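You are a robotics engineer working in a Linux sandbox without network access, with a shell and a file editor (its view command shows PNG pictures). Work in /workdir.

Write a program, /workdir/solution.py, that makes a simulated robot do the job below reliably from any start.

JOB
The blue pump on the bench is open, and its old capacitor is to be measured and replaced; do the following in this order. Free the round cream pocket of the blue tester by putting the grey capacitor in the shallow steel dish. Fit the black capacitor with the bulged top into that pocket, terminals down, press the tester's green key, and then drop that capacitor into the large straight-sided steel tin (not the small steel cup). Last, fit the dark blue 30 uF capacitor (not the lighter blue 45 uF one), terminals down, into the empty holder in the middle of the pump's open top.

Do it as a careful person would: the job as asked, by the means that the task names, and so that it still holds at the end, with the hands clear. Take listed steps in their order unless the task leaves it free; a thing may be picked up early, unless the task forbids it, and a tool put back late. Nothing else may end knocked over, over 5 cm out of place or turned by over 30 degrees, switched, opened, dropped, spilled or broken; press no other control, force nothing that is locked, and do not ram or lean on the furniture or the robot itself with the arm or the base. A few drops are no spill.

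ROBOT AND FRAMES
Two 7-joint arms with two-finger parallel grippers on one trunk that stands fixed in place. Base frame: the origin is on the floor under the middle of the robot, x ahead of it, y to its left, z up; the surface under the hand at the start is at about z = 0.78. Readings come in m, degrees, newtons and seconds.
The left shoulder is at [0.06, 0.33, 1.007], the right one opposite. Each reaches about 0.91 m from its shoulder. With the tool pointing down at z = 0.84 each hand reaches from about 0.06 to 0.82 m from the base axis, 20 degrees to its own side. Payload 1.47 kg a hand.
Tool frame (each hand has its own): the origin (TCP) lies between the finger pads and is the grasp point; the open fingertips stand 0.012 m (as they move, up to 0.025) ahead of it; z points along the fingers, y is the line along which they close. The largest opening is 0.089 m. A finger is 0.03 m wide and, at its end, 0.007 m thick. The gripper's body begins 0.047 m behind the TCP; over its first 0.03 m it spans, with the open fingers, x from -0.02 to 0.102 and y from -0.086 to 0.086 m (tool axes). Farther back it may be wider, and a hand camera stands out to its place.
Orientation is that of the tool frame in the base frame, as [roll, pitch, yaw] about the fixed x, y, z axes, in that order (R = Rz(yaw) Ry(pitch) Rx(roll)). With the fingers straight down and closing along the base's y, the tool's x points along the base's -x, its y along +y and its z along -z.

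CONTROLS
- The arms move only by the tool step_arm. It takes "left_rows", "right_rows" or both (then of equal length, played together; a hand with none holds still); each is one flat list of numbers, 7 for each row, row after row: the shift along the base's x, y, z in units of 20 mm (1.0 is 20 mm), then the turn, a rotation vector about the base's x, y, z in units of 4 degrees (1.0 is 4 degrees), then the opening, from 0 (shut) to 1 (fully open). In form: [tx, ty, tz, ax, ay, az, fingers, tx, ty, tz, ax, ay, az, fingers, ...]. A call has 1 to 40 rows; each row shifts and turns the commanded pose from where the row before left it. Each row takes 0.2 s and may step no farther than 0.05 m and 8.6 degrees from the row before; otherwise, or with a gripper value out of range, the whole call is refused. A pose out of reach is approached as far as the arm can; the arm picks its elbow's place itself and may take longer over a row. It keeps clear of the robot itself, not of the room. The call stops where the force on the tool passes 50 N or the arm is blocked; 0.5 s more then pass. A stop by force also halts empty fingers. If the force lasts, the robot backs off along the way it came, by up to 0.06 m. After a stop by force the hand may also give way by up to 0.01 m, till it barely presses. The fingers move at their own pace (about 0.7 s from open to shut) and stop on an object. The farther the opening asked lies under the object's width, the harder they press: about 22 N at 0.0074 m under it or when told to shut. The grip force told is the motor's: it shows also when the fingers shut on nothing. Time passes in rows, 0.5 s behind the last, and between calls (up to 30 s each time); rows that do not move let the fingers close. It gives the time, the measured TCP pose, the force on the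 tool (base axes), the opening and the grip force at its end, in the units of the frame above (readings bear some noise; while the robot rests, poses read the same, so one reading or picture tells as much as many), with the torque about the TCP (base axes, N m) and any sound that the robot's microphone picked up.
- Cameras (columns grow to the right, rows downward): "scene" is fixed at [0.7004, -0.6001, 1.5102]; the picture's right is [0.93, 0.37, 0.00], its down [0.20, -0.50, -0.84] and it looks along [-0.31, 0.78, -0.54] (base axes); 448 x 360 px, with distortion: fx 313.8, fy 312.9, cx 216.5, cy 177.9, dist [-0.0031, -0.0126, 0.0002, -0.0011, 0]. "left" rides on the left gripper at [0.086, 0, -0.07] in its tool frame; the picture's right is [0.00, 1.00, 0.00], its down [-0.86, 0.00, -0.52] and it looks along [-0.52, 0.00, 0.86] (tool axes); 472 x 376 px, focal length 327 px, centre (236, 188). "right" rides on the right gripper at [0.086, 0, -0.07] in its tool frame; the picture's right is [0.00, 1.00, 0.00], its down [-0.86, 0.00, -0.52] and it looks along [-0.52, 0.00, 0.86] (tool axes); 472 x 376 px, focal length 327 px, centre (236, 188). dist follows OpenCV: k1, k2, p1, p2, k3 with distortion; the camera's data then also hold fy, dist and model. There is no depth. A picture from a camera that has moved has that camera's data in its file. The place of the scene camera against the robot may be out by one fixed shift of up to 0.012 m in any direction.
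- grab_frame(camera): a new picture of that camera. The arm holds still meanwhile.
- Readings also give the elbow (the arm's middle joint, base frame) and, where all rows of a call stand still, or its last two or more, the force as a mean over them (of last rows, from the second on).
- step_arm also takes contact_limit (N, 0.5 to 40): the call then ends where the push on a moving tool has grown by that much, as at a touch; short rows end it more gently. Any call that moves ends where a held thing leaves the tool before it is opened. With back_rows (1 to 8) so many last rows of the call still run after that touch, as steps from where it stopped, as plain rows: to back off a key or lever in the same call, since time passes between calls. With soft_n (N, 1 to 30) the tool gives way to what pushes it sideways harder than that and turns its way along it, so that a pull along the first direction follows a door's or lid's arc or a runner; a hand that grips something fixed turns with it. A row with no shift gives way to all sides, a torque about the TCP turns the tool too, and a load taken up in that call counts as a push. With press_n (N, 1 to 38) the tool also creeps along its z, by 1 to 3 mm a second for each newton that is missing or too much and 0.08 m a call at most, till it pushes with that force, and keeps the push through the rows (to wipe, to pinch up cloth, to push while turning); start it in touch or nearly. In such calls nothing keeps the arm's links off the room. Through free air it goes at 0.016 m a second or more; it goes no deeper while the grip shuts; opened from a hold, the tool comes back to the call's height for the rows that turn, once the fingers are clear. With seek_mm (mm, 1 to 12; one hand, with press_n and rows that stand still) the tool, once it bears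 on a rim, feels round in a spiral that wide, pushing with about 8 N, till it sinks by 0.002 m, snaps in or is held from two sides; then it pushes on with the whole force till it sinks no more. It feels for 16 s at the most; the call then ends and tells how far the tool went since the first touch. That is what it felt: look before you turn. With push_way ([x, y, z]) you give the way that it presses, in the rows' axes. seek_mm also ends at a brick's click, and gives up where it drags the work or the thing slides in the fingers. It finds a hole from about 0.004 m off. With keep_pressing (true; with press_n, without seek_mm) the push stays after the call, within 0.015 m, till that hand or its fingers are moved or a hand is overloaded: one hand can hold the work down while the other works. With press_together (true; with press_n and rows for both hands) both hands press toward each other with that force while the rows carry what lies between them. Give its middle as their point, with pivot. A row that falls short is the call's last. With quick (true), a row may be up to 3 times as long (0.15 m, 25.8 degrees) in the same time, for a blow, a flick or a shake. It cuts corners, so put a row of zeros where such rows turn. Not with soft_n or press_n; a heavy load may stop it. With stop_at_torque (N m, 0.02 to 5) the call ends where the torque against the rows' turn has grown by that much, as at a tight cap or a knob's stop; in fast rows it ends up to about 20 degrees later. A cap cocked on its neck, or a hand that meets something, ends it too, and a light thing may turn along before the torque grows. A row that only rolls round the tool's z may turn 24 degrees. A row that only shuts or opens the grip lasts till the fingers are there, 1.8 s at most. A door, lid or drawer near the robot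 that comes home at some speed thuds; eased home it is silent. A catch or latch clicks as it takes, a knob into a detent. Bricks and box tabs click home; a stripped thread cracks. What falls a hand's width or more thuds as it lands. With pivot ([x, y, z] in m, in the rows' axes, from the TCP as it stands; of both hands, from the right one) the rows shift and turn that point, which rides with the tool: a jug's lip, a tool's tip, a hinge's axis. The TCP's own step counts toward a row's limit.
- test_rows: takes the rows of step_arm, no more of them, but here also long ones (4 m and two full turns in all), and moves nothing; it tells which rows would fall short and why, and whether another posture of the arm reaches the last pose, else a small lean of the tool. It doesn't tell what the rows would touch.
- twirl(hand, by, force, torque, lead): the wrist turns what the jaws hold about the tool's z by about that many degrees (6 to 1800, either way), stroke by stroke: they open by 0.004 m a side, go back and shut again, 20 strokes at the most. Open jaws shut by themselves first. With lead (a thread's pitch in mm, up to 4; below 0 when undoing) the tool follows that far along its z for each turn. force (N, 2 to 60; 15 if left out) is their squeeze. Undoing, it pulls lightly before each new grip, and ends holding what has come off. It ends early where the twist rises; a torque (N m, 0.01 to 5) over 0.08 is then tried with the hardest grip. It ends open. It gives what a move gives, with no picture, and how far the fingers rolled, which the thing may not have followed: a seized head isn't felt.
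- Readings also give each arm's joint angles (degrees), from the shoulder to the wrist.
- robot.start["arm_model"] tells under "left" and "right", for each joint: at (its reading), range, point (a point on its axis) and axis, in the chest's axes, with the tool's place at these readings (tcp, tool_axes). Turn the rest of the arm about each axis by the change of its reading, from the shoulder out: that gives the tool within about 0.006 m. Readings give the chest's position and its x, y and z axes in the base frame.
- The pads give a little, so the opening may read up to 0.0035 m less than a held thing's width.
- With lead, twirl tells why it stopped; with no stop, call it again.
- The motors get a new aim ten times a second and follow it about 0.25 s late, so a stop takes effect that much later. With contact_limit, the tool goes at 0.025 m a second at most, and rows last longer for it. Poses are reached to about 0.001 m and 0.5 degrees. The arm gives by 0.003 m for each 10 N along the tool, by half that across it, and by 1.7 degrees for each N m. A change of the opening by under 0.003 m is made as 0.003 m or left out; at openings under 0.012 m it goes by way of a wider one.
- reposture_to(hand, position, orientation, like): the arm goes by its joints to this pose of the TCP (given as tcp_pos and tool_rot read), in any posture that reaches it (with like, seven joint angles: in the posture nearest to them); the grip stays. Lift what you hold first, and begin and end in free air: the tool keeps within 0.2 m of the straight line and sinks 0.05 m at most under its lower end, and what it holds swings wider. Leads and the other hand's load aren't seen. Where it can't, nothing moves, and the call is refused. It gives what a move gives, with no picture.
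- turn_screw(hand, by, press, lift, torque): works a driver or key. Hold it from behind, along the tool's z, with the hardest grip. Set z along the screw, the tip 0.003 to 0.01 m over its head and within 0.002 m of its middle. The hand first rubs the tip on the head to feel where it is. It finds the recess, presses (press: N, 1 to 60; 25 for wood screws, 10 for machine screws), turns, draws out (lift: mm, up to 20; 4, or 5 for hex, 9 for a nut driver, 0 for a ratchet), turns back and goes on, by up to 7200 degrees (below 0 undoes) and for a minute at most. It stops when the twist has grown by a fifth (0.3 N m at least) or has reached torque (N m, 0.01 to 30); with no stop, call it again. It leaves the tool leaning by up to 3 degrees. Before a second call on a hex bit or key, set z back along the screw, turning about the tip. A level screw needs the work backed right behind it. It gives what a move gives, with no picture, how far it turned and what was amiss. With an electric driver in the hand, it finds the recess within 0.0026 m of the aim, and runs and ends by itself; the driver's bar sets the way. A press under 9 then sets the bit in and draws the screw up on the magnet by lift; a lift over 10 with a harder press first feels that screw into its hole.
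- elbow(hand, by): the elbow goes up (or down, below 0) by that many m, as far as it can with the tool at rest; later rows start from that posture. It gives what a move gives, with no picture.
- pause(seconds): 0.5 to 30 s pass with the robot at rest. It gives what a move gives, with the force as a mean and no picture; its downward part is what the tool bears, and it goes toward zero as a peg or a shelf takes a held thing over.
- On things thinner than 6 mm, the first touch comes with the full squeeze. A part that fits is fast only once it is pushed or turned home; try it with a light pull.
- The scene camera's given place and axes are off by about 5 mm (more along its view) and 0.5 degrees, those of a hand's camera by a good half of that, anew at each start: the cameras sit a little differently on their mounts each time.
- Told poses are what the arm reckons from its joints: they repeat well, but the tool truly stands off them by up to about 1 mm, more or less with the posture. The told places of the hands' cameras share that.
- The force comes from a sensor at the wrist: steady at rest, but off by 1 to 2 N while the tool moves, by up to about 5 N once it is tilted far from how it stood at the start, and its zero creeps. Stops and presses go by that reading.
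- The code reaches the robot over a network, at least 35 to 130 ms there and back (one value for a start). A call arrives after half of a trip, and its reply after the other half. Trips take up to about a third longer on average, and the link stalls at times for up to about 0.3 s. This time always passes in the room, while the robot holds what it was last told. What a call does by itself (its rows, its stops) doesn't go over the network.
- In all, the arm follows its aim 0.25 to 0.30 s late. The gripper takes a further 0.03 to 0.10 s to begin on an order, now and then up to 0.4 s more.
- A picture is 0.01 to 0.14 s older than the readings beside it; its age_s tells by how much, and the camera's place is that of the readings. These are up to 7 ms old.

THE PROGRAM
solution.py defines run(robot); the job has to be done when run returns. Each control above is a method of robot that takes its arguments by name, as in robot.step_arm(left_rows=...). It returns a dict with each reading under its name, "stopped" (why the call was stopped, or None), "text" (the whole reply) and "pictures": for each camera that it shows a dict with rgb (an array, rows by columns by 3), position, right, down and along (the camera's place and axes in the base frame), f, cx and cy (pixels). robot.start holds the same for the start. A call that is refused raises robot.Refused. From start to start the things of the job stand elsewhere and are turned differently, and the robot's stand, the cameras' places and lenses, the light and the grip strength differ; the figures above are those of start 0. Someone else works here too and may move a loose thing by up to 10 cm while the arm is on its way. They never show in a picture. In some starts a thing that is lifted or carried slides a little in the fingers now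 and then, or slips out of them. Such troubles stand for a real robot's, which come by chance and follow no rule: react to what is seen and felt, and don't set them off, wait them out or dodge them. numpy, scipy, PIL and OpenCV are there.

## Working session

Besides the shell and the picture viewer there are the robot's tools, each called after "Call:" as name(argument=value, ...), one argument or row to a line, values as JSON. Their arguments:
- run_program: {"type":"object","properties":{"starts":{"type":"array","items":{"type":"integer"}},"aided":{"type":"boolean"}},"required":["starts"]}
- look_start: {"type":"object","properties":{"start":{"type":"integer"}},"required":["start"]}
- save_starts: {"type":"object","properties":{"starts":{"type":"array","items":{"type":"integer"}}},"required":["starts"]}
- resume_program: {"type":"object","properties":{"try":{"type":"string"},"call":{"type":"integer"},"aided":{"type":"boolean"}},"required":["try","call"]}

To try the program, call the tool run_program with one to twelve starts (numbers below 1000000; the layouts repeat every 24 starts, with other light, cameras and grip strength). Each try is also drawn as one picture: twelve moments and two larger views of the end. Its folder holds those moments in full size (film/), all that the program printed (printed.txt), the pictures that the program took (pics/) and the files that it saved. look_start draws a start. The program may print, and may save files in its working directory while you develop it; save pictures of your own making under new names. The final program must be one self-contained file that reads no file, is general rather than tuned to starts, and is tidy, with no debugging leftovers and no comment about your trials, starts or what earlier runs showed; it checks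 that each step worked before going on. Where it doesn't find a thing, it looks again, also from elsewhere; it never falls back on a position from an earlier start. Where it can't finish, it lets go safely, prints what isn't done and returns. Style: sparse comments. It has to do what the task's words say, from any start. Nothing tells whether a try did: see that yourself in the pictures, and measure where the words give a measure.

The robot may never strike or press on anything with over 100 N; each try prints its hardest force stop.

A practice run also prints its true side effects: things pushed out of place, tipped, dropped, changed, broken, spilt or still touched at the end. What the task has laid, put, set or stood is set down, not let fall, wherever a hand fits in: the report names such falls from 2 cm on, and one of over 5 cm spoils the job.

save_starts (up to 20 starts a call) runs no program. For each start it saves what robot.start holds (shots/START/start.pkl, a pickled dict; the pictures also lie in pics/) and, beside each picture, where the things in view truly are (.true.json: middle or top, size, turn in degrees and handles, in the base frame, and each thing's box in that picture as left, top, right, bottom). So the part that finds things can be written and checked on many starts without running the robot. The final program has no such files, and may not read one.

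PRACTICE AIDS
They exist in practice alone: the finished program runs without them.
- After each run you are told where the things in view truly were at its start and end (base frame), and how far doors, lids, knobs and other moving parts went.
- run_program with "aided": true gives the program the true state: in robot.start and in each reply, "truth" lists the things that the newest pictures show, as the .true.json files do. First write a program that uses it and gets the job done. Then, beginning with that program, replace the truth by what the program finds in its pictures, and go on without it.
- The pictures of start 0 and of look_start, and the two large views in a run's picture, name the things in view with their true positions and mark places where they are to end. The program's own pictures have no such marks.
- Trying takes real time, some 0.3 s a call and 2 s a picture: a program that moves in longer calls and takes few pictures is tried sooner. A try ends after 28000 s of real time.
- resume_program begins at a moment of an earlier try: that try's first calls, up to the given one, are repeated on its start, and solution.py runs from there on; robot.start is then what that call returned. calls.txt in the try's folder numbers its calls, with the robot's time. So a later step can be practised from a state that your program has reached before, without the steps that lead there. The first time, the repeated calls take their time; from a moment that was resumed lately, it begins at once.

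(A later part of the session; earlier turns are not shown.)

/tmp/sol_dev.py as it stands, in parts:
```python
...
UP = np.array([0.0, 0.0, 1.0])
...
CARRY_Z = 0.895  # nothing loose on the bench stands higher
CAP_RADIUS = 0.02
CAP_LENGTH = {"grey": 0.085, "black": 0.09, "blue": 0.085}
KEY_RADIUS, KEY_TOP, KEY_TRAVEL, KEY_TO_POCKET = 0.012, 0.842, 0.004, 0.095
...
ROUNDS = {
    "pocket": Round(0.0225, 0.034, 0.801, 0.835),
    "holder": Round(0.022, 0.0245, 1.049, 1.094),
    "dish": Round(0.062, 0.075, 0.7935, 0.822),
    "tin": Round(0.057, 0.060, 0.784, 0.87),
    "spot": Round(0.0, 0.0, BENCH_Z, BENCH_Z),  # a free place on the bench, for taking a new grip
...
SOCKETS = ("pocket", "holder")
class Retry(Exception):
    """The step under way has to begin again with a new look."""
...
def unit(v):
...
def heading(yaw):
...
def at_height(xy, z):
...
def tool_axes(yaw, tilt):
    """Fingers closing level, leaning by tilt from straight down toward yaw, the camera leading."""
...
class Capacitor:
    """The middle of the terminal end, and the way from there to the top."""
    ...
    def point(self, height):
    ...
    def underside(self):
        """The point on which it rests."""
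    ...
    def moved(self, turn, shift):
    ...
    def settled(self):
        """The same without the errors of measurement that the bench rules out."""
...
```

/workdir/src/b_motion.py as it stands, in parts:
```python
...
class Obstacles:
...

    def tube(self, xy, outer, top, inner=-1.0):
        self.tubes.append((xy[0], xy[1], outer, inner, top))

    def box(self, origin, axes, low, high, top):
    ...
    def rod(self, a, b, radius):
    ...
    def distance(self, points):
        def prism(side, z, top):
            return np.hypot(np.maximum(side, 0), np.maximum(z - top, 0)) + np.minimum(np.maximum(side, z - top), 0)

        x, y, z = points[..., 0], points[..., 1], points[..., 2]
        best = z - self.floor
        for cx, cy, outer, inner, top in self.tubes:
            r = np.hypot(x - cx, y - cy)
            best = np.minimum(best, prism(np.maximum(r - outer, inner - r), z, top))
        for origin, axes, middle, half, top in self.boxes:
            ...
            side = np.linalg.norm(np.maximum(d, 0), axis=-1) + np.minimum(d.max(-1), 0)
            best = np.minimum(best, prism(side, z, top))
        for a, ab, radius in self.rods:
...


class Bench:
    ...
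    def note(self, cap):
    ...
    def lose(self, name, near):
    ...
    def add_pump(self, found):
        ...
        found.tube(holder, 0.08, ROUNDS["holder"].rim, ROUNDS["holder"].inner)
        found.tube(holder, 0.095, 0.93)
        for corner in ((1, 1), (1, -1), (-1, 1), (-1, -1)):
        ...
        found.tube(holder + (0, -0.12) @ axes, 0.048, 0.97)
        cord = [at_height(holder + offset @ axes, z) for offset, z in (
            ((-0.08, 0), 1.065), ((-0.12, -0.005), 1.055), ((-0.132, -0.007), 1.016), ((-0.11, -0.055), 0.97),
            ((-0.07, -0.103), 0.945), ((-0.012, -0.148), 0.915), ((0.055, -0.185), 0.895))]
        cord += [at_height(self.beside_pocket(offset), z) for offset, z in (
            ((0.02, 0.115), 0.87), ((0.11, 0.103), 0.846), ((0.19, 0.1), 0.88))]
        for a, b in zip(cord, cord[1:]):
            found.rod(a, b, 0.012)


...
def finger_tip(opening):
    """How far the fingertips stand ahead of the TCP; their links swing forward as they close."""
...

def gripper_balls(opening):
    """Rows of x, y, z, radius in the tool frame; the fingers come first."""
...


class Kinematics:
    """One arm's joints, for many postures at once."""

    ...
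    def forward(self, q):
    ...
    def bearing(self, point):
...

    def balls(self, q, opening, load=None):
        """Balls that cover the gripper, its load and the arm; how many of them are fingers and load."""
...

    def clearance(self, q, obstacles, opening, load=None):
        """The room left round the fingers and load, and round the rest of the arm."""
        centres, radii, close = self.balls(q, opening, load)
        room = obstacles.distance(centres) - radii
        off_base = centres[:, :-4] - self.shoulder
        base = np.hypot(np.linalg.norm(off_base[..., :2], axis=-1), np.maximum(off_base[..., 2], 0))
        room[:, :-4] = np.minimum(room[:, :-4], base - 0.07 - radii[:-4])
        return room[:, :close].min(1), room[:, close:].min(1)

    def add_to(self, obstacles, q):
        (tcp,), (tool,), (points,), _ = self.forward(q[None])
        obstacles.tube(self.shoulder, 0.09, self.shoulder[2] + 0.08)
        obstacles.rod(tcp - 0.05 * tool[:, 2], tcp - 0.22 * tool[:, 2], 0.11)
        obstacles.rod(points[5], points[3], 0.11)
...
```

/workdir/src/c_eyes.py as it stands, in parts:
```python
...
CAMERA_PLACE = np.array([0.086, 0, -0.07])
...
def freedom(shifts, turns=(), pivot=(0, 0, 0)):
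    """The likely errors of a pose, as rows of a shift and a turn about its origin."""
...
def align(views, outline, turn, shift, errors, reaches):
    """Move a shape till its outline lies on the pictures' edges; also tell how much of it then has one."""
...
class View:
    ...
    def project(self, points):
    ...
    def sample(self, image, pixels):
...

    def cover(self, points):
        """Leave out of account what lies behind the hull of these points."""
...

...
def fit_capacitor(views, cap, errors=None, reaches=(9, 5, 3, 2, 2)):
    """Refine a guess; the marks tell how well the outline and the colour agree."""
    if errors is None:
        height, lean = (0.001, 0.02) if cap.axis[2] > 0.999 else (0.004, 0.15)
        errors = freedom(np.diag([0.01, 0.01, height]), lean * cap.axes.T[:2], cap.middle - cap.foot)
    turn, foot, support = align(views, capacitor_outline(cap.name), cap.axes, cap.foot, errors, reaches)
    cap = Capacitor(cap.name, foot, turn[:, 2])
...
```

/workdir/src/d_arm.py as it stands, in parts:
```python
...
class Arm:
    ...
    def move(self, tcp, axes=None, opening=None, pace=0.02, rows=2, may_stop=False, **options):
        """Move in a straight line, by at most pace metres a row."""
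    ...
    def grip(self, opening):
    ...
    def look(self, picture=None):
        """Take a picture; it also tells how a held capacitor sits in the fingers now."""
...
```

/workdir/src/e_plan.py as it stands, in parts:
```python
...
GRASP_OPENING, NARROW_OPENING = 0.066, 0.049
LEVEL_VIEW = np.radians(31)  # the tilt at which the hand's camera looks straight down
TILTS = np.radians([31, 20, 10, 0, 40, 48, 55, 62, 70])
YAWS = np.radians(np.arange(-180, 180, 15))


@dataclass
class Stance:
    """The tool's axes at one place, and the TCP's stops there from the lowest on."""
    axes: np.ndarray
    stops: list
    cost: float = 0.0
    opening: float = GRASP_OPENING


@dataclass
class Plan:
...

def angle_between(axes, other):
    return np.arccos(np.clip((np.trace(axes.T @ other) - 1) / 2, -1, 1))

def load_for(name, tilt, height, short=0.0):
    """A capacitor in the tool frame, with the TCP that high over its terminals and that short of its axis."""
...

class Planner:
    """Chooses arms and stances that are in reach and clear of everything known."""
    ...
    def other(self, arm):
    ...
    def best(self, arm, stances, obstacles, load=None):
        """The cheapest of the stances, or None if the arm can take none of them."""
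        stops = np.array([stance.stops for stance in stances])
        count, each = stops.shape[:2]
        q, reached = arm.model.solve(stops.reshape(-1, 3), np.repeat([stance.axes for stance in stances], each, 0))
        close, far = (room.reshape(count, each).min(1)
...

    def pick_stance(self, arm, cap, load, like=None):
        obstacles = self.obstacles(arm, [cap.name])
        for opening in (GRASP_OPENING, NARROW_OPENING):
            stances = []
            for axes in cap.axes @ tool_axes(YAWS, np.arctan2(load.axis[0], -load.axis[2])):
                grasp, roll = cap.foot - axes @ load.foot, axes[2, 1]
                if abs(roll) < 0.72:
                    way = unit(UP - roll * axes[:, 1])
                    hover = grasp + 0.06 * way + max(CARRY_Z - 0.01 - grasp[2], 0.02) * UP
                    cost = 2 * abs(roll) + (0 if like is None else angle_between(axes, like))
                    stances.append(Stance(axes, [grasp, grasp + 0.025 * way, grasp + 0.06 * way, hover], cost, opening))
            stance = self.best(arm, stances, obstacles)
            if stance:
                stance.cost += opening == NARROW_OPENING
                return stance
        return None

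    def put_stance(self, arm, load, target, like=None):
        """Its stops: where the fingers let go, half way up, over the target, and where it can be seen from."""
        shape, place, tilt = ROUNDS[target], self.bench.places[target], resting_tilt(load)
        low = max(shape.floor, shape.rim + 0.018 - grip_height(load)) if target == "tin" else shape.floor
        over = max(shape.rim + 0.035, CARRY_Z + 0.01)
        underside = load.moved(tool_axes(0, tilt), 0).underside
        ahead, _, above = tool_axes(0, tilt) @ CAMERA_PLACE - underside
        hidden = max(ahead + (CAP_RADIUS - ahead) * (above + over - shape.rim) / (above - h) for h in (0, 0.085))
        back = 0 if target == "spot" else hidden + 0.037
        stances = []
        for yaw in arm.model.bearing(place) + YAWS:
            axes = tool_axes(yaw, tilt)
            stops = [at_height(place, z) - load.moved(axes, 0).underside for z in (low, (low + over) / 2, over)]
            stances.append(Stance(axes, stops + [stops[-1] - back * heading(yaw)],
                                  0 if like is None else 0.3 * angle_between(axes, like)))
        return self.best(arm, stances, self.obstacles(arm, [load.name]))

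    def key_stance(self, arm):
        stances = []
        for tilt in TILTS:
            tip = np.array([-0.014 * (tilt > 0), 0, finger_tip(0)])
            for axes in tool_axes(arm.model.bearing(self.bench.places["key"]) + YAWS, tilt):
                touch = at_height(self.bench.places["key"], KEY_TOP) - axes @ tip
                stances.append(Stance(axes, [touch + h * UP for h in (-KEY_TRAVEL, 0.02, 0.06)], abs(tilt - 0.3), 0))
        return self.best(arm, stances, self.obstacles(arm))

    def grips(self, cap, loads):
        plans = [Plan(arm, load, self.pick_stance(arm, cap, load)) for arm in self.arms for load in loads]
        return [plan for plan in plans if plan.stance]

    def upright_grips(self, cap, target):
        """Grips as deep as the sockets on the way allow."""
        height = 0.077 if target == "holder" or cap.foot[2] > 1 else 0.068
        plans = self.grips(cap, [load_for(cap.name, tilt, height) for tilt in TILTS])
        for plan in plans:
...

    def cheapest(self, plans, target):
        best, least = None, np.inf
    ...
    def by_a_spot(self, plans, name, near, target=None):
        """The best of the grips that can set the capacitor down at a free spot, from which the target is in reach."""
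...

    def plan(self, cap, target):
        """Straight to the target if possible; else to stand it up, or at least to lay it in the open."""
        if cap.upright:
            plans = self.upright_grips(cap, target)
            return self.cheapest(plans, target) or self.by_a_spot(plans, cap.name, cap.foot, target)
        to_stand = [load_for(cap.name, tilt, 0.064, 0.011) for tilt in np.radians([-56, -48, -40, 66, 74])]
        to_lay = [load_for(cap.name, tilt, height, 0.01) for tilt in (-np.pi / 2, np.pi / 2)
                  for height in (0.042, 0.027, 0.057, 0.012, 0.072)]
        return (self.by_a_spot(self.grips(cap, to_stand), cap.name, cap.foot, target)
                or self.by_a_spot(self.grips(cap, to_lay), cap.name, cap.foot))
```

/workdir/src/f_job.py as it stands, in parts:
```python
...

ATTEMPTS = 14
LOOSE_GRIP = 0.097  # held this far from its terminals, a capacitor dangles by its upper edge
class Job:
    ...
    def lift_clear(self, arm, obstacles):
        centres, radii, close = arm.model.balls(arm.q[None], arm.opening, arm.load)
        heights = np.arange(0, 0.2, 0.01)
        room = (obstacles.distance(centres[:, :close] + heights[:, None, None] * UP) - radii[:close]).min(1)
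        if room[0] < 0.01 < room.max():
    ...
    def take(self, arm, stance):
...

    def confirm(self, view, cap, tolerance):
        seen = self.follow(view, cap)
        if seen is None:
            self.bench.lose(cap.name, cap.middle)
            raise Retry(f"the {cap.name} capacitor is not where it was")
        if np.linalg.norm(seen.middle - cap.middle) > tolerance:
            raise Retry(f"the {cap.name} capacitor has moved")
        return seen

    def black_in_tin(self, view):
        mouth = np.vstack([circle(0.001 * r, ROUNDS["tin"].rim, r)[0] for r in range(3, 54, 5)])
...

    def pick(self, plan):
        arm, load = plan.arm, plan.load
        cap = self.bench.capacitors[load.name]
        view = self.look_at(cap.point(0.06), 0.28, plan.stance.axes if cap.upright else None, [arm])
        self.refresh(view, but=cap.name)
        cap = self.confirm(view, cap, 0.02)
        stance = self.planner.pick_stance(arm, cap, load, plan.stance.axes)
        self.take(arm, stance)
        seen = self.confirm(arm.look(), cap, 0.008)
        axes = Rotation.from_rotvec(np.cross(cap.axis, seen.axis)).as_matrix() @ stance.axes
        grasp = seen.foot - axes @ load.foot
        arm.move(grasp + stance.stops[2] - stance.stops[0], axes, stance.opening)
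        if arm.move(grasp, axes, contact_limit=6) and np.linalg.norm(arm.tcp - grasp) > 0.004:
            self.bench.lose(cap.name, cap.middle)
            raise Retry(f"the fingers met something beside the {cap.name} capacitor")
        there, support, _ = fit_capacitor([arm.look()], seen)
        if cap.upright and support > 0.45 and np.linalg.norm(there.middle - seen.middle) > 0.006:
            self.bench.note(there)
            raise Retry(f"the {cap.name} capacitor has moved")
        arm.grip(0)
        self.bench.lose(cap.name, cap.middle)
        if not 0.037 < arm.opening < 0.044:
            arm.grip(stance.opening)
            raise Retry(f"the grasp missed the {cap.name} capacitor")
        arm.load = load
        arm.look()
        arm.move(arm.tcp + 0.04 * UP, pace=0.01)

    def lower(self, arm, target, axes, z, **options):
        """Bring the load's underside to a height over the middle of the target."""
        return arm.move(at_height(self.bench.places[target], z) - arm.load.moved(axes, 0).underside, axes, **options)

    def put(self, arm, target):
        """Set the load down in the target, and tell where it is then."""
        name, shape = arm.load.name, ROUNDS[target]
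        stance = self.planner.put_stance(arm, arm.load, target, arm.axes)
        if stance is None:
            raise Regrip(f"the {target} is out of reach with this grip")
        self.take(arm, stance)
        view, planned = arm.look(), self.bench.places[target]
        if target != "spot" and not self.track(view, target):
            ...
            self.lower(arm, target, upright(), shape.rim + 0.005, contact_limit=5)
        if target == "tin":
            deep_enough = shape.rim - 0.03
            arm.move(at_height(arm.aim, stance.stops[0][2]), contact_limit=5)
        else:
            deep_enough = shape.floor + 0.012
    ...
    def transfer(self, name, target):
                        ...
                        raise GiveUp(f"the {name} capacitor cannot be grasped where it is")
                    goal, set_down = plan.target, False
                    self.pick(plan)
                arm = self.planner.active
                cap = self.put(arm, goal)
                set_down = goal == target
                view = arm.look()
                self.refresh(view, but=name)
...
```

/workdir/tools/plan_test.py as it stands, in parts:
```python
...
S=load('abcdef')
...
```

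View /workdir/v/a1.png

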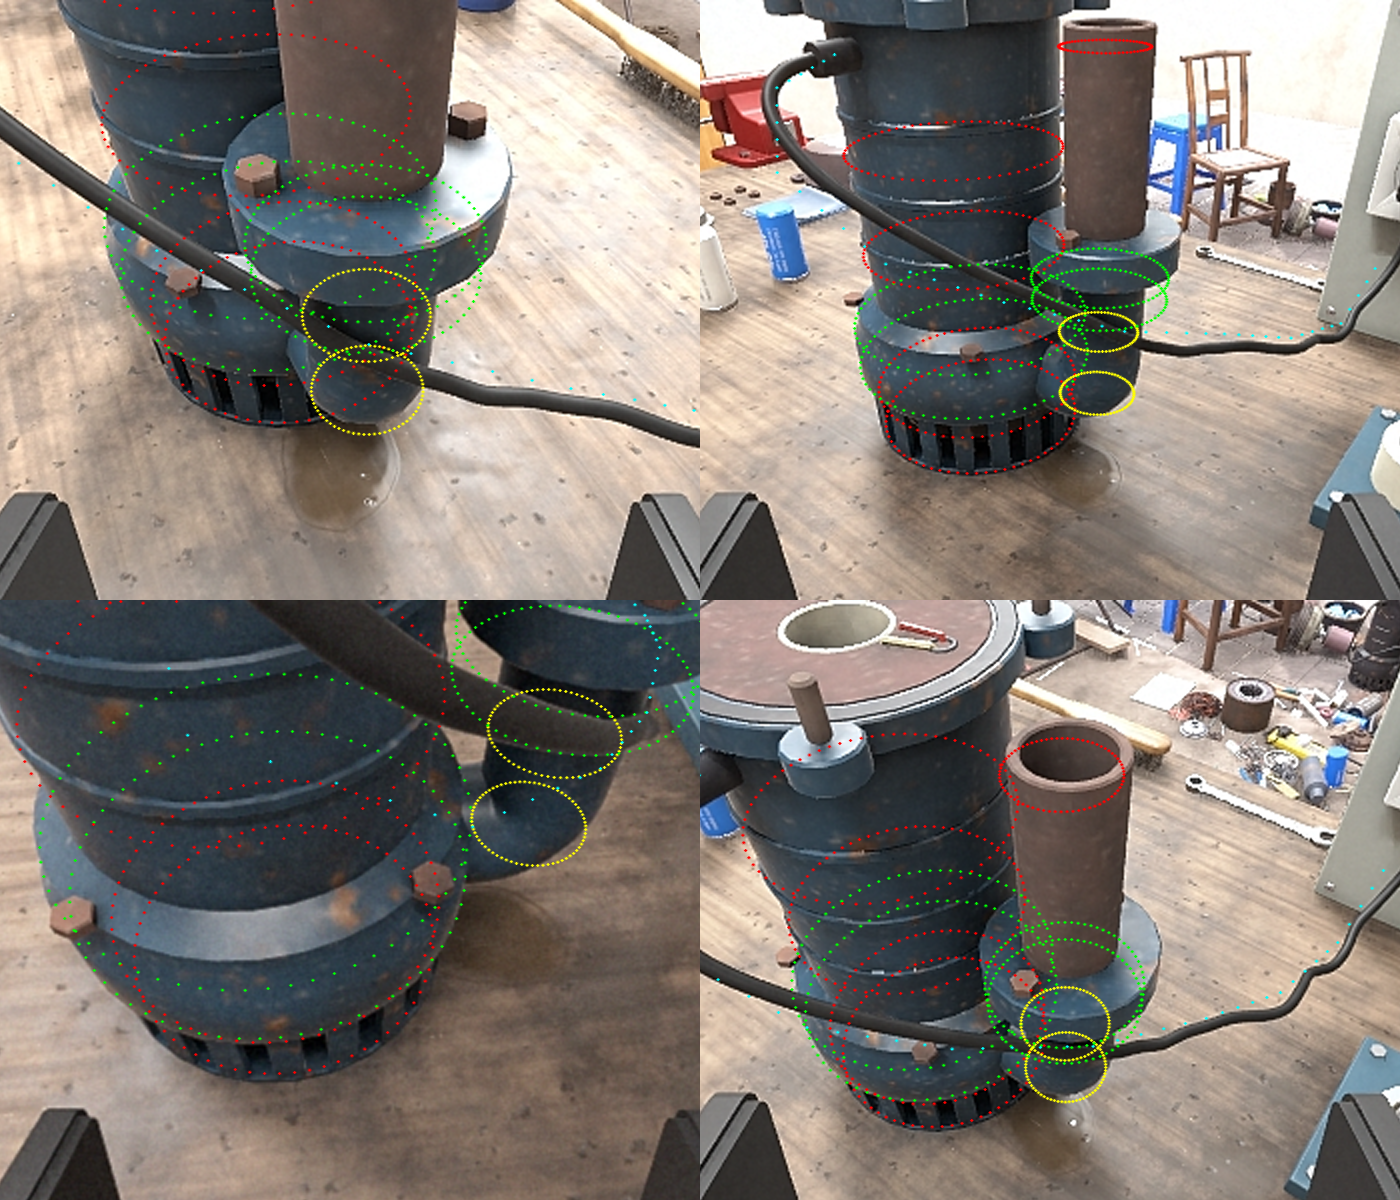

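```bash
cd /workdir && python - <<'E'
p='/workdir/src/b_motion.py'; s=open(p).read()
s=s.replace('''    def tube(self, xy, outer, top, inner=-1.0):
        self.tubes.append((xy[0], xy[1], outer, inner, top))
''','''    def tube(self, xy, outer, top, inner=-1.0, bottom=0.0):
        self.tubes.append((xy[0], xy[1], outer, inner, top, bottom))
''')
s=s.replace('''        def prism(side, z, top):
            return np.hypot(np.maximum(side, 0), np.maximum(z - top, 0)) + np.minimum(np.maximum(side, z - top), 0)
''','''        def prism(side, end):
            return np.hypot(np.maximum(side, 0), np.maximum(end, 0)) + np.minimum(np.maximum(side, end), 0)
''')
s=s.replace('''        for cx, cy, outer, inner, top in self.tubes:''','''        for cx, cy, outer, inner, top, bottom in self.tubes:''')
s=s.replace("prism(np.maximum(r - outer, inner - r), z, top)","prism(np.maximum(r - outer, inner - r), np.maximum(z - top, bottom - z))")
s=s.replace("prism(side, z, top))","prism(side, z - top))")
old=s[s.index("        found.tube(holder, 0.095, 0.93)"):s.index("        cord = [at_height(holder")]
new='''        found.tube(holder, 0.08, ROUNDS["holder"].floor)
        found.tube(holder, 0.092, 0.9, bottom=0.822)
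        for corner in ((1, 1), (1, -1), (-1, 1), (-1, -1)):
            found.tube(holder + 0.062 * np.array(corner) @ axes, 0.018, 1.09, bottom=1.06)
            found.tube(holder + 0.062 * np.array(corner) @ axes, 0.006, 1.116, bottom=1.06)
        outlet = holder + (0, -0.12) @ axes
        found.rod(at_height(holder, 0.86), at_height(outlet, 0.86), 0.027)
        found.tube(outlet, 0.027, 1.085, bottom=0.86)
        found.tube(outlet, 0.048, 0.975, bottom=0.942)
'''
s=s.replace(old,new)
s=s.replace('''((-0.07, -0.103), 0.945), ((-0.012, -0.148), 0.915), ((0.055, -0.185), 0.895))]''','''((-0.07, -0.103), 0.941), ((-0.012, -0.148), 0.912), ((0.055, -0.185), 0.891))]''')
s=s.replace('''((0.02, 0.115), 0.87), ((0.11, 0.103), 0.846)''','''((0.02, 0.115), 0.865), ((0.11, 0.103), 0.842)''')
s=s.replace("found.rod(a, b, 0.012)","found.rod(a, b, 0.008)")
old=s[s.index("def gripper_balls(opening):"):s.index("class Kinematics:")]
new='''def hand_balls(tcp, tool, opening, load=None):
    """Balls that cover the load, the fingers and the gripper at each pose; how many of them are load and fingers."""
    tip, half = finger_tip(opening), opening / 2
    near = [(*load.point(height), CAP_RADIUS + 0.002) for height in (0.018, 0.04, 0.065)] if load else []
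    near += [(x, s * (half + 0.004), tip - back, 0.006)
             for s in (-1, 1) for x in (-0.01, 0.01) for back in (0.005, 0.018, 0.031)]
    links = [(0, s * y, z, r) for s in (-1, 1) for y, z, r in (
        (half + 0.014, tip - 0.045, 0.018), (half + 0.026, tip - 0.062, 0.018), (half / 2 + 0.04, -0.075, 0.026),
        (0.015, -0.07, 0.026), (0.042, -0.068, 0.024), (0.02, -0.095, 0.042), (0.015, -0.13, 0.045))]
    rest = [(0.088, 0, -0.078, 0.028), (0.062, 0, -0.11, 0.024), (0, 0, -0.17, 0.048), (0, 0, -0.21, 0.052),
            (0, 0, -0.247, 0.056)]
    local = np.array(near + links + rest)
    return tcp[..., None, :] + local[:, :3] @ tool.swapaxes(-1, -2), local[:, 3], len(near)


'''
s=s.replace(old,new)
old=s[s.index("    def balls(self"):s.index("        off_base =")]
new='''    def clearance(self, q, obstacles, opening, load=None):
        """The room left round the fingers and load, and round the rest of the arm."""
        tcp, tool, points, joints = self.forward(q)
        centres, radii, close = hand_balls(tcp, tool, opening, load)
        shoulder, elbow, wrist = points[:, 1], points[:, 3], points[:, 5]
        back = joints[:, 4] * np.sign(((elbow - wrist) * joints[:, 4]).sum(1, keepdims=True))
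        links = [(wrist + t * back + s * 0.045 * joints[:, 5], 0.055) for t in (0, 0.07) for s in (-1, 1)]
        links += [(wrist + 0.14 * back, 0.07), (wrist + 0.21 * back, 0.07), (wrist + 0.28 * back, 0.08)]
        links += [(elbow, 0.1), ((elbow + shoulder) / 2, 0.075)]
        centres = np.hstack([centres] + [centre[:, None] for centre, _ in links])
        radii = np.append(radii, [radius for _, radius in links])
        room = obstacles.distance(centres) - radii
'''
s=s.replace(old,new)
open(p,'w').write(s)

p='/workdir/src/c_eyes.py'; s=open(p).read()
old=s[s.index("        height, lean = (0.001"):s.index("    turn, foot, support = align(views, capacitor_outline")]
new='''        height, pitch, swivel = {1: (0.001, 0.02, 0.02), 0: (0.002, 0.05, 0.15)}.get(cap.axis[2], (0.004, 0.15, 0.15))
        errors = freedom(np.diag([0.01, 0.01, height]), [[pitch], [swivel]] * cap.axes.T[:2], cap.middle - cap.foot)
'''
s=s.replace(old,new)
open(p,'w').write(s)

p='/workdir/src/e_plan.py'; s=open(p).read()
old=s[s.index("@dataclass\nclass Plan:"):s.index("def angle_between")]
new='''@dataclass
class Plan:
    """Which arm takes a capacitor, how it is to sit in the fingers, and where it goes; with no load, a nudge."""
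    arm: Arm
    load: Capacitor
    stance: Stance
    target: str = None


'''
s=s.replace(old,new)
old=s[s.index("def load_for("):s.index("class Planner:")]
new='''def load_for(name, tilt, height, depth=np.inf):
    """A capacitor in the tool frame, the TCP that high over its terminals, the fingers at most that far past its axis."""
    axis = np.array([np.sin(tilt), 0, -np.cos(tilt)])
    short = max(finger_tip(2 * CAP_RADIUS) * abs(axis[0]) + 0.015 * abs(axis[2]) - depth, 0)
    return Capacitor(name, short * np.sign(tilt) * np.array([-axis[2], 0, axis[0]]) - height * axis, axis)


def grip_height(load):
    return -load.foot @ load.axis


def grip_tilt(load):
    return np.arctan2(load.axis[0], -load.axis[2])


def can_stand(load):
    return -61 < np.degrees(grip_tilt(load)) < 82


def resting_tilt(load):
    """The tool's tilt that stands the load upright or, failing that, lays it level."""
    tilt = grip_tilt(load)
    return tilt if can_stand(load) else tilt - np.copysign(np.pi / 2, tilt)


def way_out(point, way):
    """Stops from a point on along a rising way, the last of them over everything loose."""
    far = max((CARRY_Z + 0.05 - point[2]) / way[2], 0.08)
    return [point + length * way for length in (0, 0.025, 0.06, (0.06 + far) / 2, far)]


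'''
s=s.replace(old,new)
old=s[s.index("        stops = np.array([stance.stops for stance in stances])"):s.index("        count, each = stops.shape")]
new='''        if not stances:
            return None
        stops, axes = np.array([stance.stops for stance in stances]), np.array([stance.axes for stance in stances])
        centres, radii, _ = hand_balls(stops, axes[:, None], stances[0].opening, load)
        free = (obstacles.distance(centres) > radii).all((1, 2))
        if not free.all():
            return self.best(arm, [stance for stance, keep in zip(stances, free) if keep], obstacles, load)
'''
s=s.replace(old,new)
s=s.replace("np.repeat([stance.axes for stance in stances], each, 0))","np.repeat(axes, each, 0))")
old=s[s.index("    def pick_stance("):s.index("    def key_stance(")]
new='''    def pick_stance(self, arm, cap, load, like=None):
        obstacles = self.obstacles(arm, [cap.name])
        yaws = YAWS if cap.upright else np.append(YAWS, YAWS + np.radians(7.5))
        for opening in (GRASP_OPENING, NARROW_OPENING):
            stances = []
            for axes in cap.axes @ tool_axes(yaws, grip_tilt(load)):
                grasp, roll = cap.foot - axes @ load.foot, axes[2, 1]
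                if abs(roll) < 0.6 and axes[2, 2] < -0.3:
                    cost = 2 * abs(roll) + (0 if like is None else angle_between(axes, like))
                    stances.append(Stance(axes, way_out(grasp, unit(UP - roll * axes[:, 1])), cost, opening))
                    if not cap.upright:
                        stances.append(Stance(axes, way_out(grasp, -axes[:, 2]), cost + 1, opening))
            stance = self.best(arm, stances, obstacles)
            if stance:
                stance.cost += opening == NARROW_OPENING
                return stance
        return None

    def put_stance(self, arm, load, target, like=None):
        """Its stops: where the fingers let go, half way up, over the target, and where it can be seen from."""
        shape, place, tilt = ROUNDS[target], self.bench.places[target], resting_tilt(load)
        held, eye = load.moved(tool_axes(0, tilt), 0), tool_axes(0, tilt) @ CAMERA_PLACE
        low = max(shape.floor, shape.rim + 0.018 + held.underside[2]) if target == "tin" else shape.floor
        over = max(shape.rim + 0.035, CARRY_Z + 0.01)
        back = 0
        if target != "spot":
            sight = held.point(np.array([0, 0.085])) + (CAP_RADIUS, 0, 0) - eye
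            shadow = eye[0] + sight[:, 0] * (eye[2] - held.underside[2] + over - shape.rim) / -sight[:, 2]
            back = np.clip(shadow.max() - held.underside[0] + 0.037, 0, 0.12)
        stances = []
        for yaw in arm.model.bearing(place) + YAWS:
            axes = tool_axes(yaw, tilt)
            stops = [at_height(place, z) - load.moved(axes, 0).underside for z in (low, (low + over) / 2, over)]
            stances.append(Stance(axes, stops + [stops[-1] - back * heading(yaw)],
                                  0 if like is None else 0.3 * angle_between(axes, like)))
        return self.best(arm, stances, self.obstacles(arm, [load.name]))

'''
s=s.replace(old,new)
s=s.replace('''        for tilt in TILTS:
            tip = np.array([-0.014 * (tilt > 0), 0, finger_tip(0)])
            for axes in tool_axes(arm.model.bearing(self.bench.places["key"]) + YAWS, tilt):
                touch = at_height(self.bench.places["key"], KEY_TOP) - axes @ tip
''','''        for tilt in TILTS:
            for axes in tool_axes(arm.model.bearing(self.bench.places["key"]) + YAWS, tilt):
                touch = at_height(self.bench.places["key"], KEY_TOP) - axes @ lowest_tip(tilt)
''')
s=s.replace('''def way_out(point, way):''','''def lowest_tip(tilt):
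    return np.array([-0.014 * np.sign(tilt), 0, finger_tip(0)])


def way_out(point, way):''')
s=s.replace('''    def grips(self, cap, loads):
        plans = [Plan(arm, load, self.pick_stance(arm, cap, load)) for arm in self.arms for load in loads]
        return [plan for plan in plans if plan.stance]

''','''    def nudge_stance(self, arm, cap, way):
        """Shut fingers drawn over the top of a lying capacitor; its stops: the stroke's end, its start, the way out."""
        stances = []
        for tilt in np.radians([0, 25, 45, 60, 72, -25, -45]):
            for axes in tool_axes(arm.model.bearing(cap.middle) + YAWS, tilt):
                for height in (0.042, 0.022, 0.062):
                    start = cap.point(height) + CAP_RADIUS * UP - 0.008 * way - axes @ lowest_tip(tilt)
                    for out in (UP, -axes[:, 2]):
                        stops = [start + NUDGE * way, start] + way_out(start + 0.012 * UP, out)
                        stances.append(Stance(axes, stops, abs(tilt) + 30 * abs(height - 0.042) - out[2] + 1, 0))
        return self.best(arm, stances, self.obstacles(arm, [cap.name]))

    def nudge(self, cap):
        """A stroke that rolls or drags a lying capacitor toward more room."""
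        obstacles = self.bench.obstacles([cap.name], cap.underside[2] - 1)
        along = unit(at_height(cap.axis, 0))
        options = []
        for way, worth in ((np.cross(along, UP), 1), (np.cross(UP, along), 1), (along, 0.5), (-along, 0.5)):
            path = cap.point(np.array([0.018, 0.04, 0.065])) + np.arange(0, 0.085, 0.01)[:, None, None] * way
            blocked = np.cumsum(obstacles.distance(path[1:]).min(1) < CAP_RADIUS - 0.004) > 0
            room = np.mean([obstacles.distance(path + z * UP).mean(1) for z in (0, 0.06, 0.12)], 0)
            options.append((worth * np.where(blocked, 0, room[1:] - room[0]).max(), way))
        for gain, way in sorted(options, key=lambda option: -option[0]):
            plans = [Plan(arm, None, self.nudge_stance(arm, cap, way)) for arm in self.arms if gain > 0]
            if any(plan.stance for plan in plans):
                return min(plans, key=lambda plan: plan.stance.cost if plan.stance else np.inf)
        return None

    def grips(self, cap, loads):
        """Plans for those of the loads, each given with its own cost, that an arm can take."""
        plans = []
        for arm in self.arms:
            for load, cost in loads:
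                stance = self.pick_stance(arm, cap, load)
                if stance:
                    stance.cost += cost
                    plans.append(Plan(arm, load, stance))
        return plans

''')
old=s[s.index("        plans = self.grips(cap, [load_for(cap.name, tilt, height) for tilt in TILTS])"):s.index("    def cheapest(")]
new='''        return self.grips(cap, [(load_for(cap.name, tilt, height), 1.5 * abs(tilt - LEVEL_VIEW)) for tilt in TILTS])

    def fallen_grips(self, cap, depth):
        tilts = np.radians([-134, -112, -90, -70, -52, -42, -25, 0, 25, 45, 55, 64, 74, 90, 112, 134])
        loads = [load_for(cap.name, tilt, height, depth) for tilt in tilts for height in (0.075, 0.064, 0.043, 0.022, 0.011)]
        return self.grips(cap, [(load, 25 * abs(grip_height(load) - 0.05) + 3 * (not can_stand(load))) for load in loads])

'''
s=s.replace(old,new)
old=s[s.index("    def plan(self, cap, target):"):]
new='''    def plan(self, cap, target):
        """Straight to the target if possible; else to stand it up, to lay it in the open, or at least to nudge it."""
        if cap.upright:
            plans = self.upright_grips(cap, target)
            plan = self.cheapest(plans, target) or self.by_a_spot(plans, cap.name, cap.foot, target)
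            if plan:
                return plan
        for depth in (0.015, 0.009):
            plans = self.fallen_grips(cap, depth)
            standing = [plan for plan in plans if can_stand(plan.load)]
            direct = [plan for plan in (standing if target in SOCKETS else plans) if resting_tilt(plan.load) > -0.01]
            plan = (self.cheapest(direct, target) or self.by_a_spot(standing, cap.name, cap.foot, target)
                    or self.by_a_spot(plans, cap.name, cap.foot))
            if plan:
                return plan
        return None if cap.upright else self.nudge(cap)
'''
s=s.replace(old,new)
s=s.replace("YAWS = np.radians(np.arange(-180, 180, 15))\n","YAWS = np.radians(np.arange(-180, 180, 15))\nNUDGE = 0.04  # the length of a stroke; it rolls a capacitor half as far\n")
open(p,'w').write(s)

p='/workdir/src/f_job.py'; s=open(p).read()
s=s.replace("centres, radii, close = arm.model.balls(arm.q[None], arm.opening, arm.load)","centres, radii, close = hand_balls(arm.tcp, arm.axes, arm.opening, arm.load)")
s=s.replace("centres[:, :close] + heights","centres[:close] + heights")
old=s[s.index("    def confirm(self"):s.index("    def black_in_tin")]
new='''    def confirm(self, view, cap, tolerance):
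        seen = self.follow(view, cap)
        if seen is None:
            self.bench.lose(cap.name, cap.middle)
            raise Retry(f"the {cap.name} capacitor is not where it was")
        if np.linalg.norm(seen.middle - cap.middle) > tolerance:
            raise Retry(f"the {cap.name} capacitor has moved")
        return seen

'''
old=s[s.index("    def pick(self"):s.index("    def lower(self")]
new='''    def pick(self, plan):
        arm, load, stance = plan.arm, plan.load, plan.stance
        cap = self.bench.capacitors[load.name]
        if cap.upright:
            view = self.look_at(cap.point(0.06), 0.28, stance.axes, [arm])
            self.refresh(view, but=cap.name)
            cap = self.confirm(view, cap, 0.02)
            stance = self.planner.pick_stance(arm, cap, load, stance.axes)
        self.take(arm, stance)
        view = arm.look()
        seen = self.confirm(view, cap, 0.008) if cap.upright or view.shows(cap) else cap
        axes = Rotation.from_rotvec(np.cross(cap.axis, seen.axis)).as_matrix() @ stance.axes
        stops = stance.stops - stance.stops[0] + seen.foot - axes @ load.foot
        arm.move(stops[2], axes, stance.opening)
        if arm.move(stops[0], contact_limit=6) and np.linalg.norm(arm.tcp - stops[0]) > 0.004:
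            self.bench.lose(cap.name, cap.middle)
            arm.move(stops[-1])
            raise Retry(f"the fingers met something beside the {cap.name} capacitor")
        there, support, _ = fit_capacitor([arm.look()], seen)
        if cap.upright and support > 0.45 and np.linalg.norm(there.middle - seen.middle) > 0.006:
            self.bench.note(there)
            raise Retry(f"the {cap.name} capacitor has moved")
        arm.grip(0)
        self.bench.lose(cap.name, cap.middle)
        if not 0.037 < arm.opening < 0.044:
            arm.grip(stance.opening)
            arm.move(stops[-1])
            raise Retry(f"the grasp missed the {cap.name} capacitor")
        arm.load = load
        arm.look()
        arm.move(stops[-1], pace=0.012)

    def nudge(self, plan, cap):
        arm, (end, start, near, *_, away) = plan.arm, plan.stance.stops
        self.rest(self.planner.other(arm))
        arm.grip(0)
        self.take(arm, plan.stance)
        self.bench.lose(cap.name, cap.middle)
        if not arm.move(near, plan.stance.axes, contact_limit=4) and arm.move(start - 0.01 * UP, contact_limit=2):
            arm.move(arm.aim + end - start, pace=0.002, press_n=4, push_way=[0, 0, -1])
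        arm.move(arm.tcp + 0.012 * UP)
        arm.move(away + end - start, contact_limit=6)

'''
s=s.replace(old,new)
s=s.replace('''        if target == "tin":
            deep_enough = shape.rim - 0.03
            arm.move(at_height(arm.aim, stance.stops[0][2]), contact_limit=5)
''','''        if target == "tin":
            deep_enough = shape.rim - 0.003
            arm.move(at_height(arm.aim, stance.stops[0][2]), contact_limit=5)
''')
s=s.replace('''                    goal, set_down = plan.target, False
                    self.pick(plan)
''','''                    goal, set_down = plan.target, False
                    if plan.load is None:
                        self.nudge(plan, cap)
                        continue
                    self.pick(plan)
''')
s=s.replace("ATTEMPTS = 14","ATTEMPTS = 20")
open(p,'w').write(s)

p='/workdir/src/c_eyes.py'; s=open(p).read()
s=s.replace('''    def cover(self, points):''','''    def shows(self, cap):
        return self.sample(self.open, self.project(cap.point(np.linspace(0, cap.length, 8)))).min() > 0.9

    def cover(self, points):''')
open(p,'w').write(s)
E
cat > tools/fall_plan.py <<'E'
import sys; sys.path.insert(0,'tools')
from plan_test import *
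rng=np.random.default_rng(int(sys.argv[1])); N=int(sys.argv[2]); stats={}; bad=[]
import pickle
for k in range(N):
    s=rng.integers(24); J,P=setup(s); B=J.bench
    name,target,src=[('grey','dish','pocket'),('black','pocket','black'),('black','tin','pocket'),('blue','holder','blue')][rng.integers(4)]
    if name!='grey': B.capacitors['grey']=S.Capacitor('grey',S.at_height(P['dish'],.7935),S.UP)
    if name=='blue': del B.capacitors['black']
    ob=B.obstacles([name],0)
    while 1:
        o=P[src]+(P[target]-P[src])*rng.uniform(0,1)*(rng.random()<.5)
        yaw=rng.uniform(0,6.28); ax=S.heading(yaw); mid=S.at_height(o+rng.normal(size=2)*.04,.8)
        pts=lambda m:m+np.array([-.025,0,.025])[:,None]*ax
        if ob.distance(pts(mid)).min()<.0205: continue
        w=np.cross(ax,S.UP)
        for _ in range(int(rng.exponential(.04)/.002)):
            if ob.distance(pts(mid+.002*w)).min()<.0205: break
            mid=mid+.002*w
        break
    cap=S.Capacitor(name,mid-ax*S.CAP_LENGTH[name]/2,ax); c0=cap; seq=[]; t=time.time()
    for step in range(7):
        B.capacitors[name]=cap; p=J.planner.plan(cap,target)
        if p is None: seq.append('NONE'); break
        if p.load is None:
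            w=(p.stance.stops[0]-p.stance.stops[1]); al=abs(w@cap.axis)>.02
            seq.append('drag' if al else 'roll'); cap=cap.moved(np.eye(3),w*(1 if al else .5)); continue
        if p.target==target: seq.append('direct' if S.can_stand(p.load) else 'direct-lying'); break
        put=J.planner.put_stance(p.arm,p.load,'spot'); cap=p.load.moved(put.axes,put.stops[0]).settled(); seq.append('stand' if cap.upright else 'lay')
    key=' '.join(seq); stats[key]=stats.get(key,0)+1
    if seq[-1][:6]!='direct' or len(seq)>3:
        print(s,name,target,((mid[:2]-P['pocket'])@B.axes().T).round(3),round(np.degrees(yaw)),key,round(time.time()-t),flush=True); bad.append((s,name,target,c0.foot,c0.axis))
print(stats)
pickle.dump(bad,open(f'v/bad{sys.argv[1]}.pkl','wb'))
E
(time python tools/plan_test.py 0) 2>&1 & python tools/plan_test.py 1; wait
```

```text
0 l t 31 0.6+0.0 | l t 10 1.0+0.1 | key [(0.5), (0.6)] | r t 20 0.7+1.5 | l t 31 1.6+0.6 12.3
1 l t 31 0.8+0.0 | l t 31 0.6+0.7 | key [(2.2), (0.7)] | r t 31 0.5+1.3 | l t 20 0.7+0.6 12.9
2 l t 31 0.2+0.0 | l t 20 0.4+0.0 | key [(1.0), (1.8)] | l t 20 0.4+0.8 | l t 31 0.8+0.4 11.3
3 l t 31 0.2+0.0 | l t 31 0.2+0.1 | key [(0.6), (0.8)] | l t 10 0.7+1.0 | l t 10 0.8+0.6 11.8
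4 r t 40 1.4+0.7 | r t 48 0.5+0.0 | key [None, (0.9)] | r t 48 0.6+1.4 | l t 31 0.8+0.5 11.9
5 l t 31 0.8+0.0 | l t 31 0.2+0.7 | key [(2.2), (0.7)] | r t 31 0.5+1.5 | l t  0 1.6+0.3 11.8
6 l t 31 0.2+0.0 | l t 31 0.3+0.1 | key [(0.6), (0.6)] | l t 10 0.6+1.1 | l t 20 0.4+0.2 9.3
7 l t 31 0.1+0.0 | l t 20 0.4+0.0 | key [(0.7), (0.8)] | l t 10 0.7+0.7 | l t 20 0.3+0.3 9.2
8 l t 31 0.2+0.0 | l t 20 0.4+0.0 | key [(0.6), (0.8)] | l t 10 0.7+0.8 | l t 10 0.6+0.6 11.8
9 l t 31 0.6+0.0 | r t 31 0.4+0.4 | key [(1.0), (0.3)] | r t 20 0.4+1.2 | r t 55 0.7+1.1 13.4
10 l t 31 0.6+0.0 | l t 20 0.4+0.5 | key [(0.7), (0.6)] | r t 31 0.5+1.3 | l t 20 0.7+0.5 13.0
11 r t 31 0.5+0.3 | r t 20 0.6+0.0 | key [None, (0.6)] | r t 20 0.4+1.2 | r t 31 0.3+0.6 12.7
12 l t 31 0.5+0.0 | r t 20 1.0+0.3 | key [(2.1), (0.3)] | r t 31 0.2+1.0 | l t 20 0.6+0.5 14.0
13 r t 31 0.5+0.3 | r t 20 0.4+0.0 | key [None, (0.7)] | r t 10 0.7+1.0 | r t 31 0.0+0.5 15.4
14 l t 31 0.6+0.0 | l t 31 0.0+0.7 | key [(0.7), (0.6)] | r t 31 0.5+1.3 | l t 20 0.6+0.5 12.4
15 r t 20 0.7+0.3 | r t 31 0.2+0.1 | key [None, (0.5)] | r t 31 0.2+1.0 | r t 31 0.3+0.7 13.5
16 r t  0 1.2+0.3 | r t 31 1.2+0.1 | key [None, (0.3)] | r t 20 0.4+0.8 | r t 62 1.3+1.8 11.7
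17 l t 31 0.5+0.0 | l t 31 0.0+0.6 | key [(1.1), (0.6)] | r t 31 0.4+1.3 | l t 10 0.9+0.4 12.6
18 l t 31 0.6+0.0 | l t 20 0.4+0.5 | key [(0.7), (0.6)] | r t 31 0.5+1.3 | l t 20 0.7+0.5 11.8
19 r t 31 0.4+0.4 | r t 31 0.3+0.1 | key [(2.7), (0.5)] | r t 31 0.1+1.0 | l t 20 0.7+0.5 10.4
20 r t 31 0.5+0.3 | r t 31 0.3+0.1 | key [None, (0.6)] | r t 20 0.4+1.0 | r t 40 2.1+0.9 10.2
21 r t 31 0.5+1.3 | r t 20 0.7+0.0 | key [None, (0.3)] | r t 31 0.2+1.0 | r t 62 1.3+1.9 13.0
22 l t 31 0.2+0.0 | l t 31 0.1+0.1 | key [(1.0), (1.8)] | l t 31 0.2+1.7 | l t 31 0.2+0.4 11.2

real	2m21.737s
user	2m19.942s
sys	0m0.399s
23 l t 31 0.5+0.0 | r t 20 0.7+0.3 | key [(2.1), (0.3)] | r t 31 0.2+1.0 | r t 55 0.9+1.0 10.8
```

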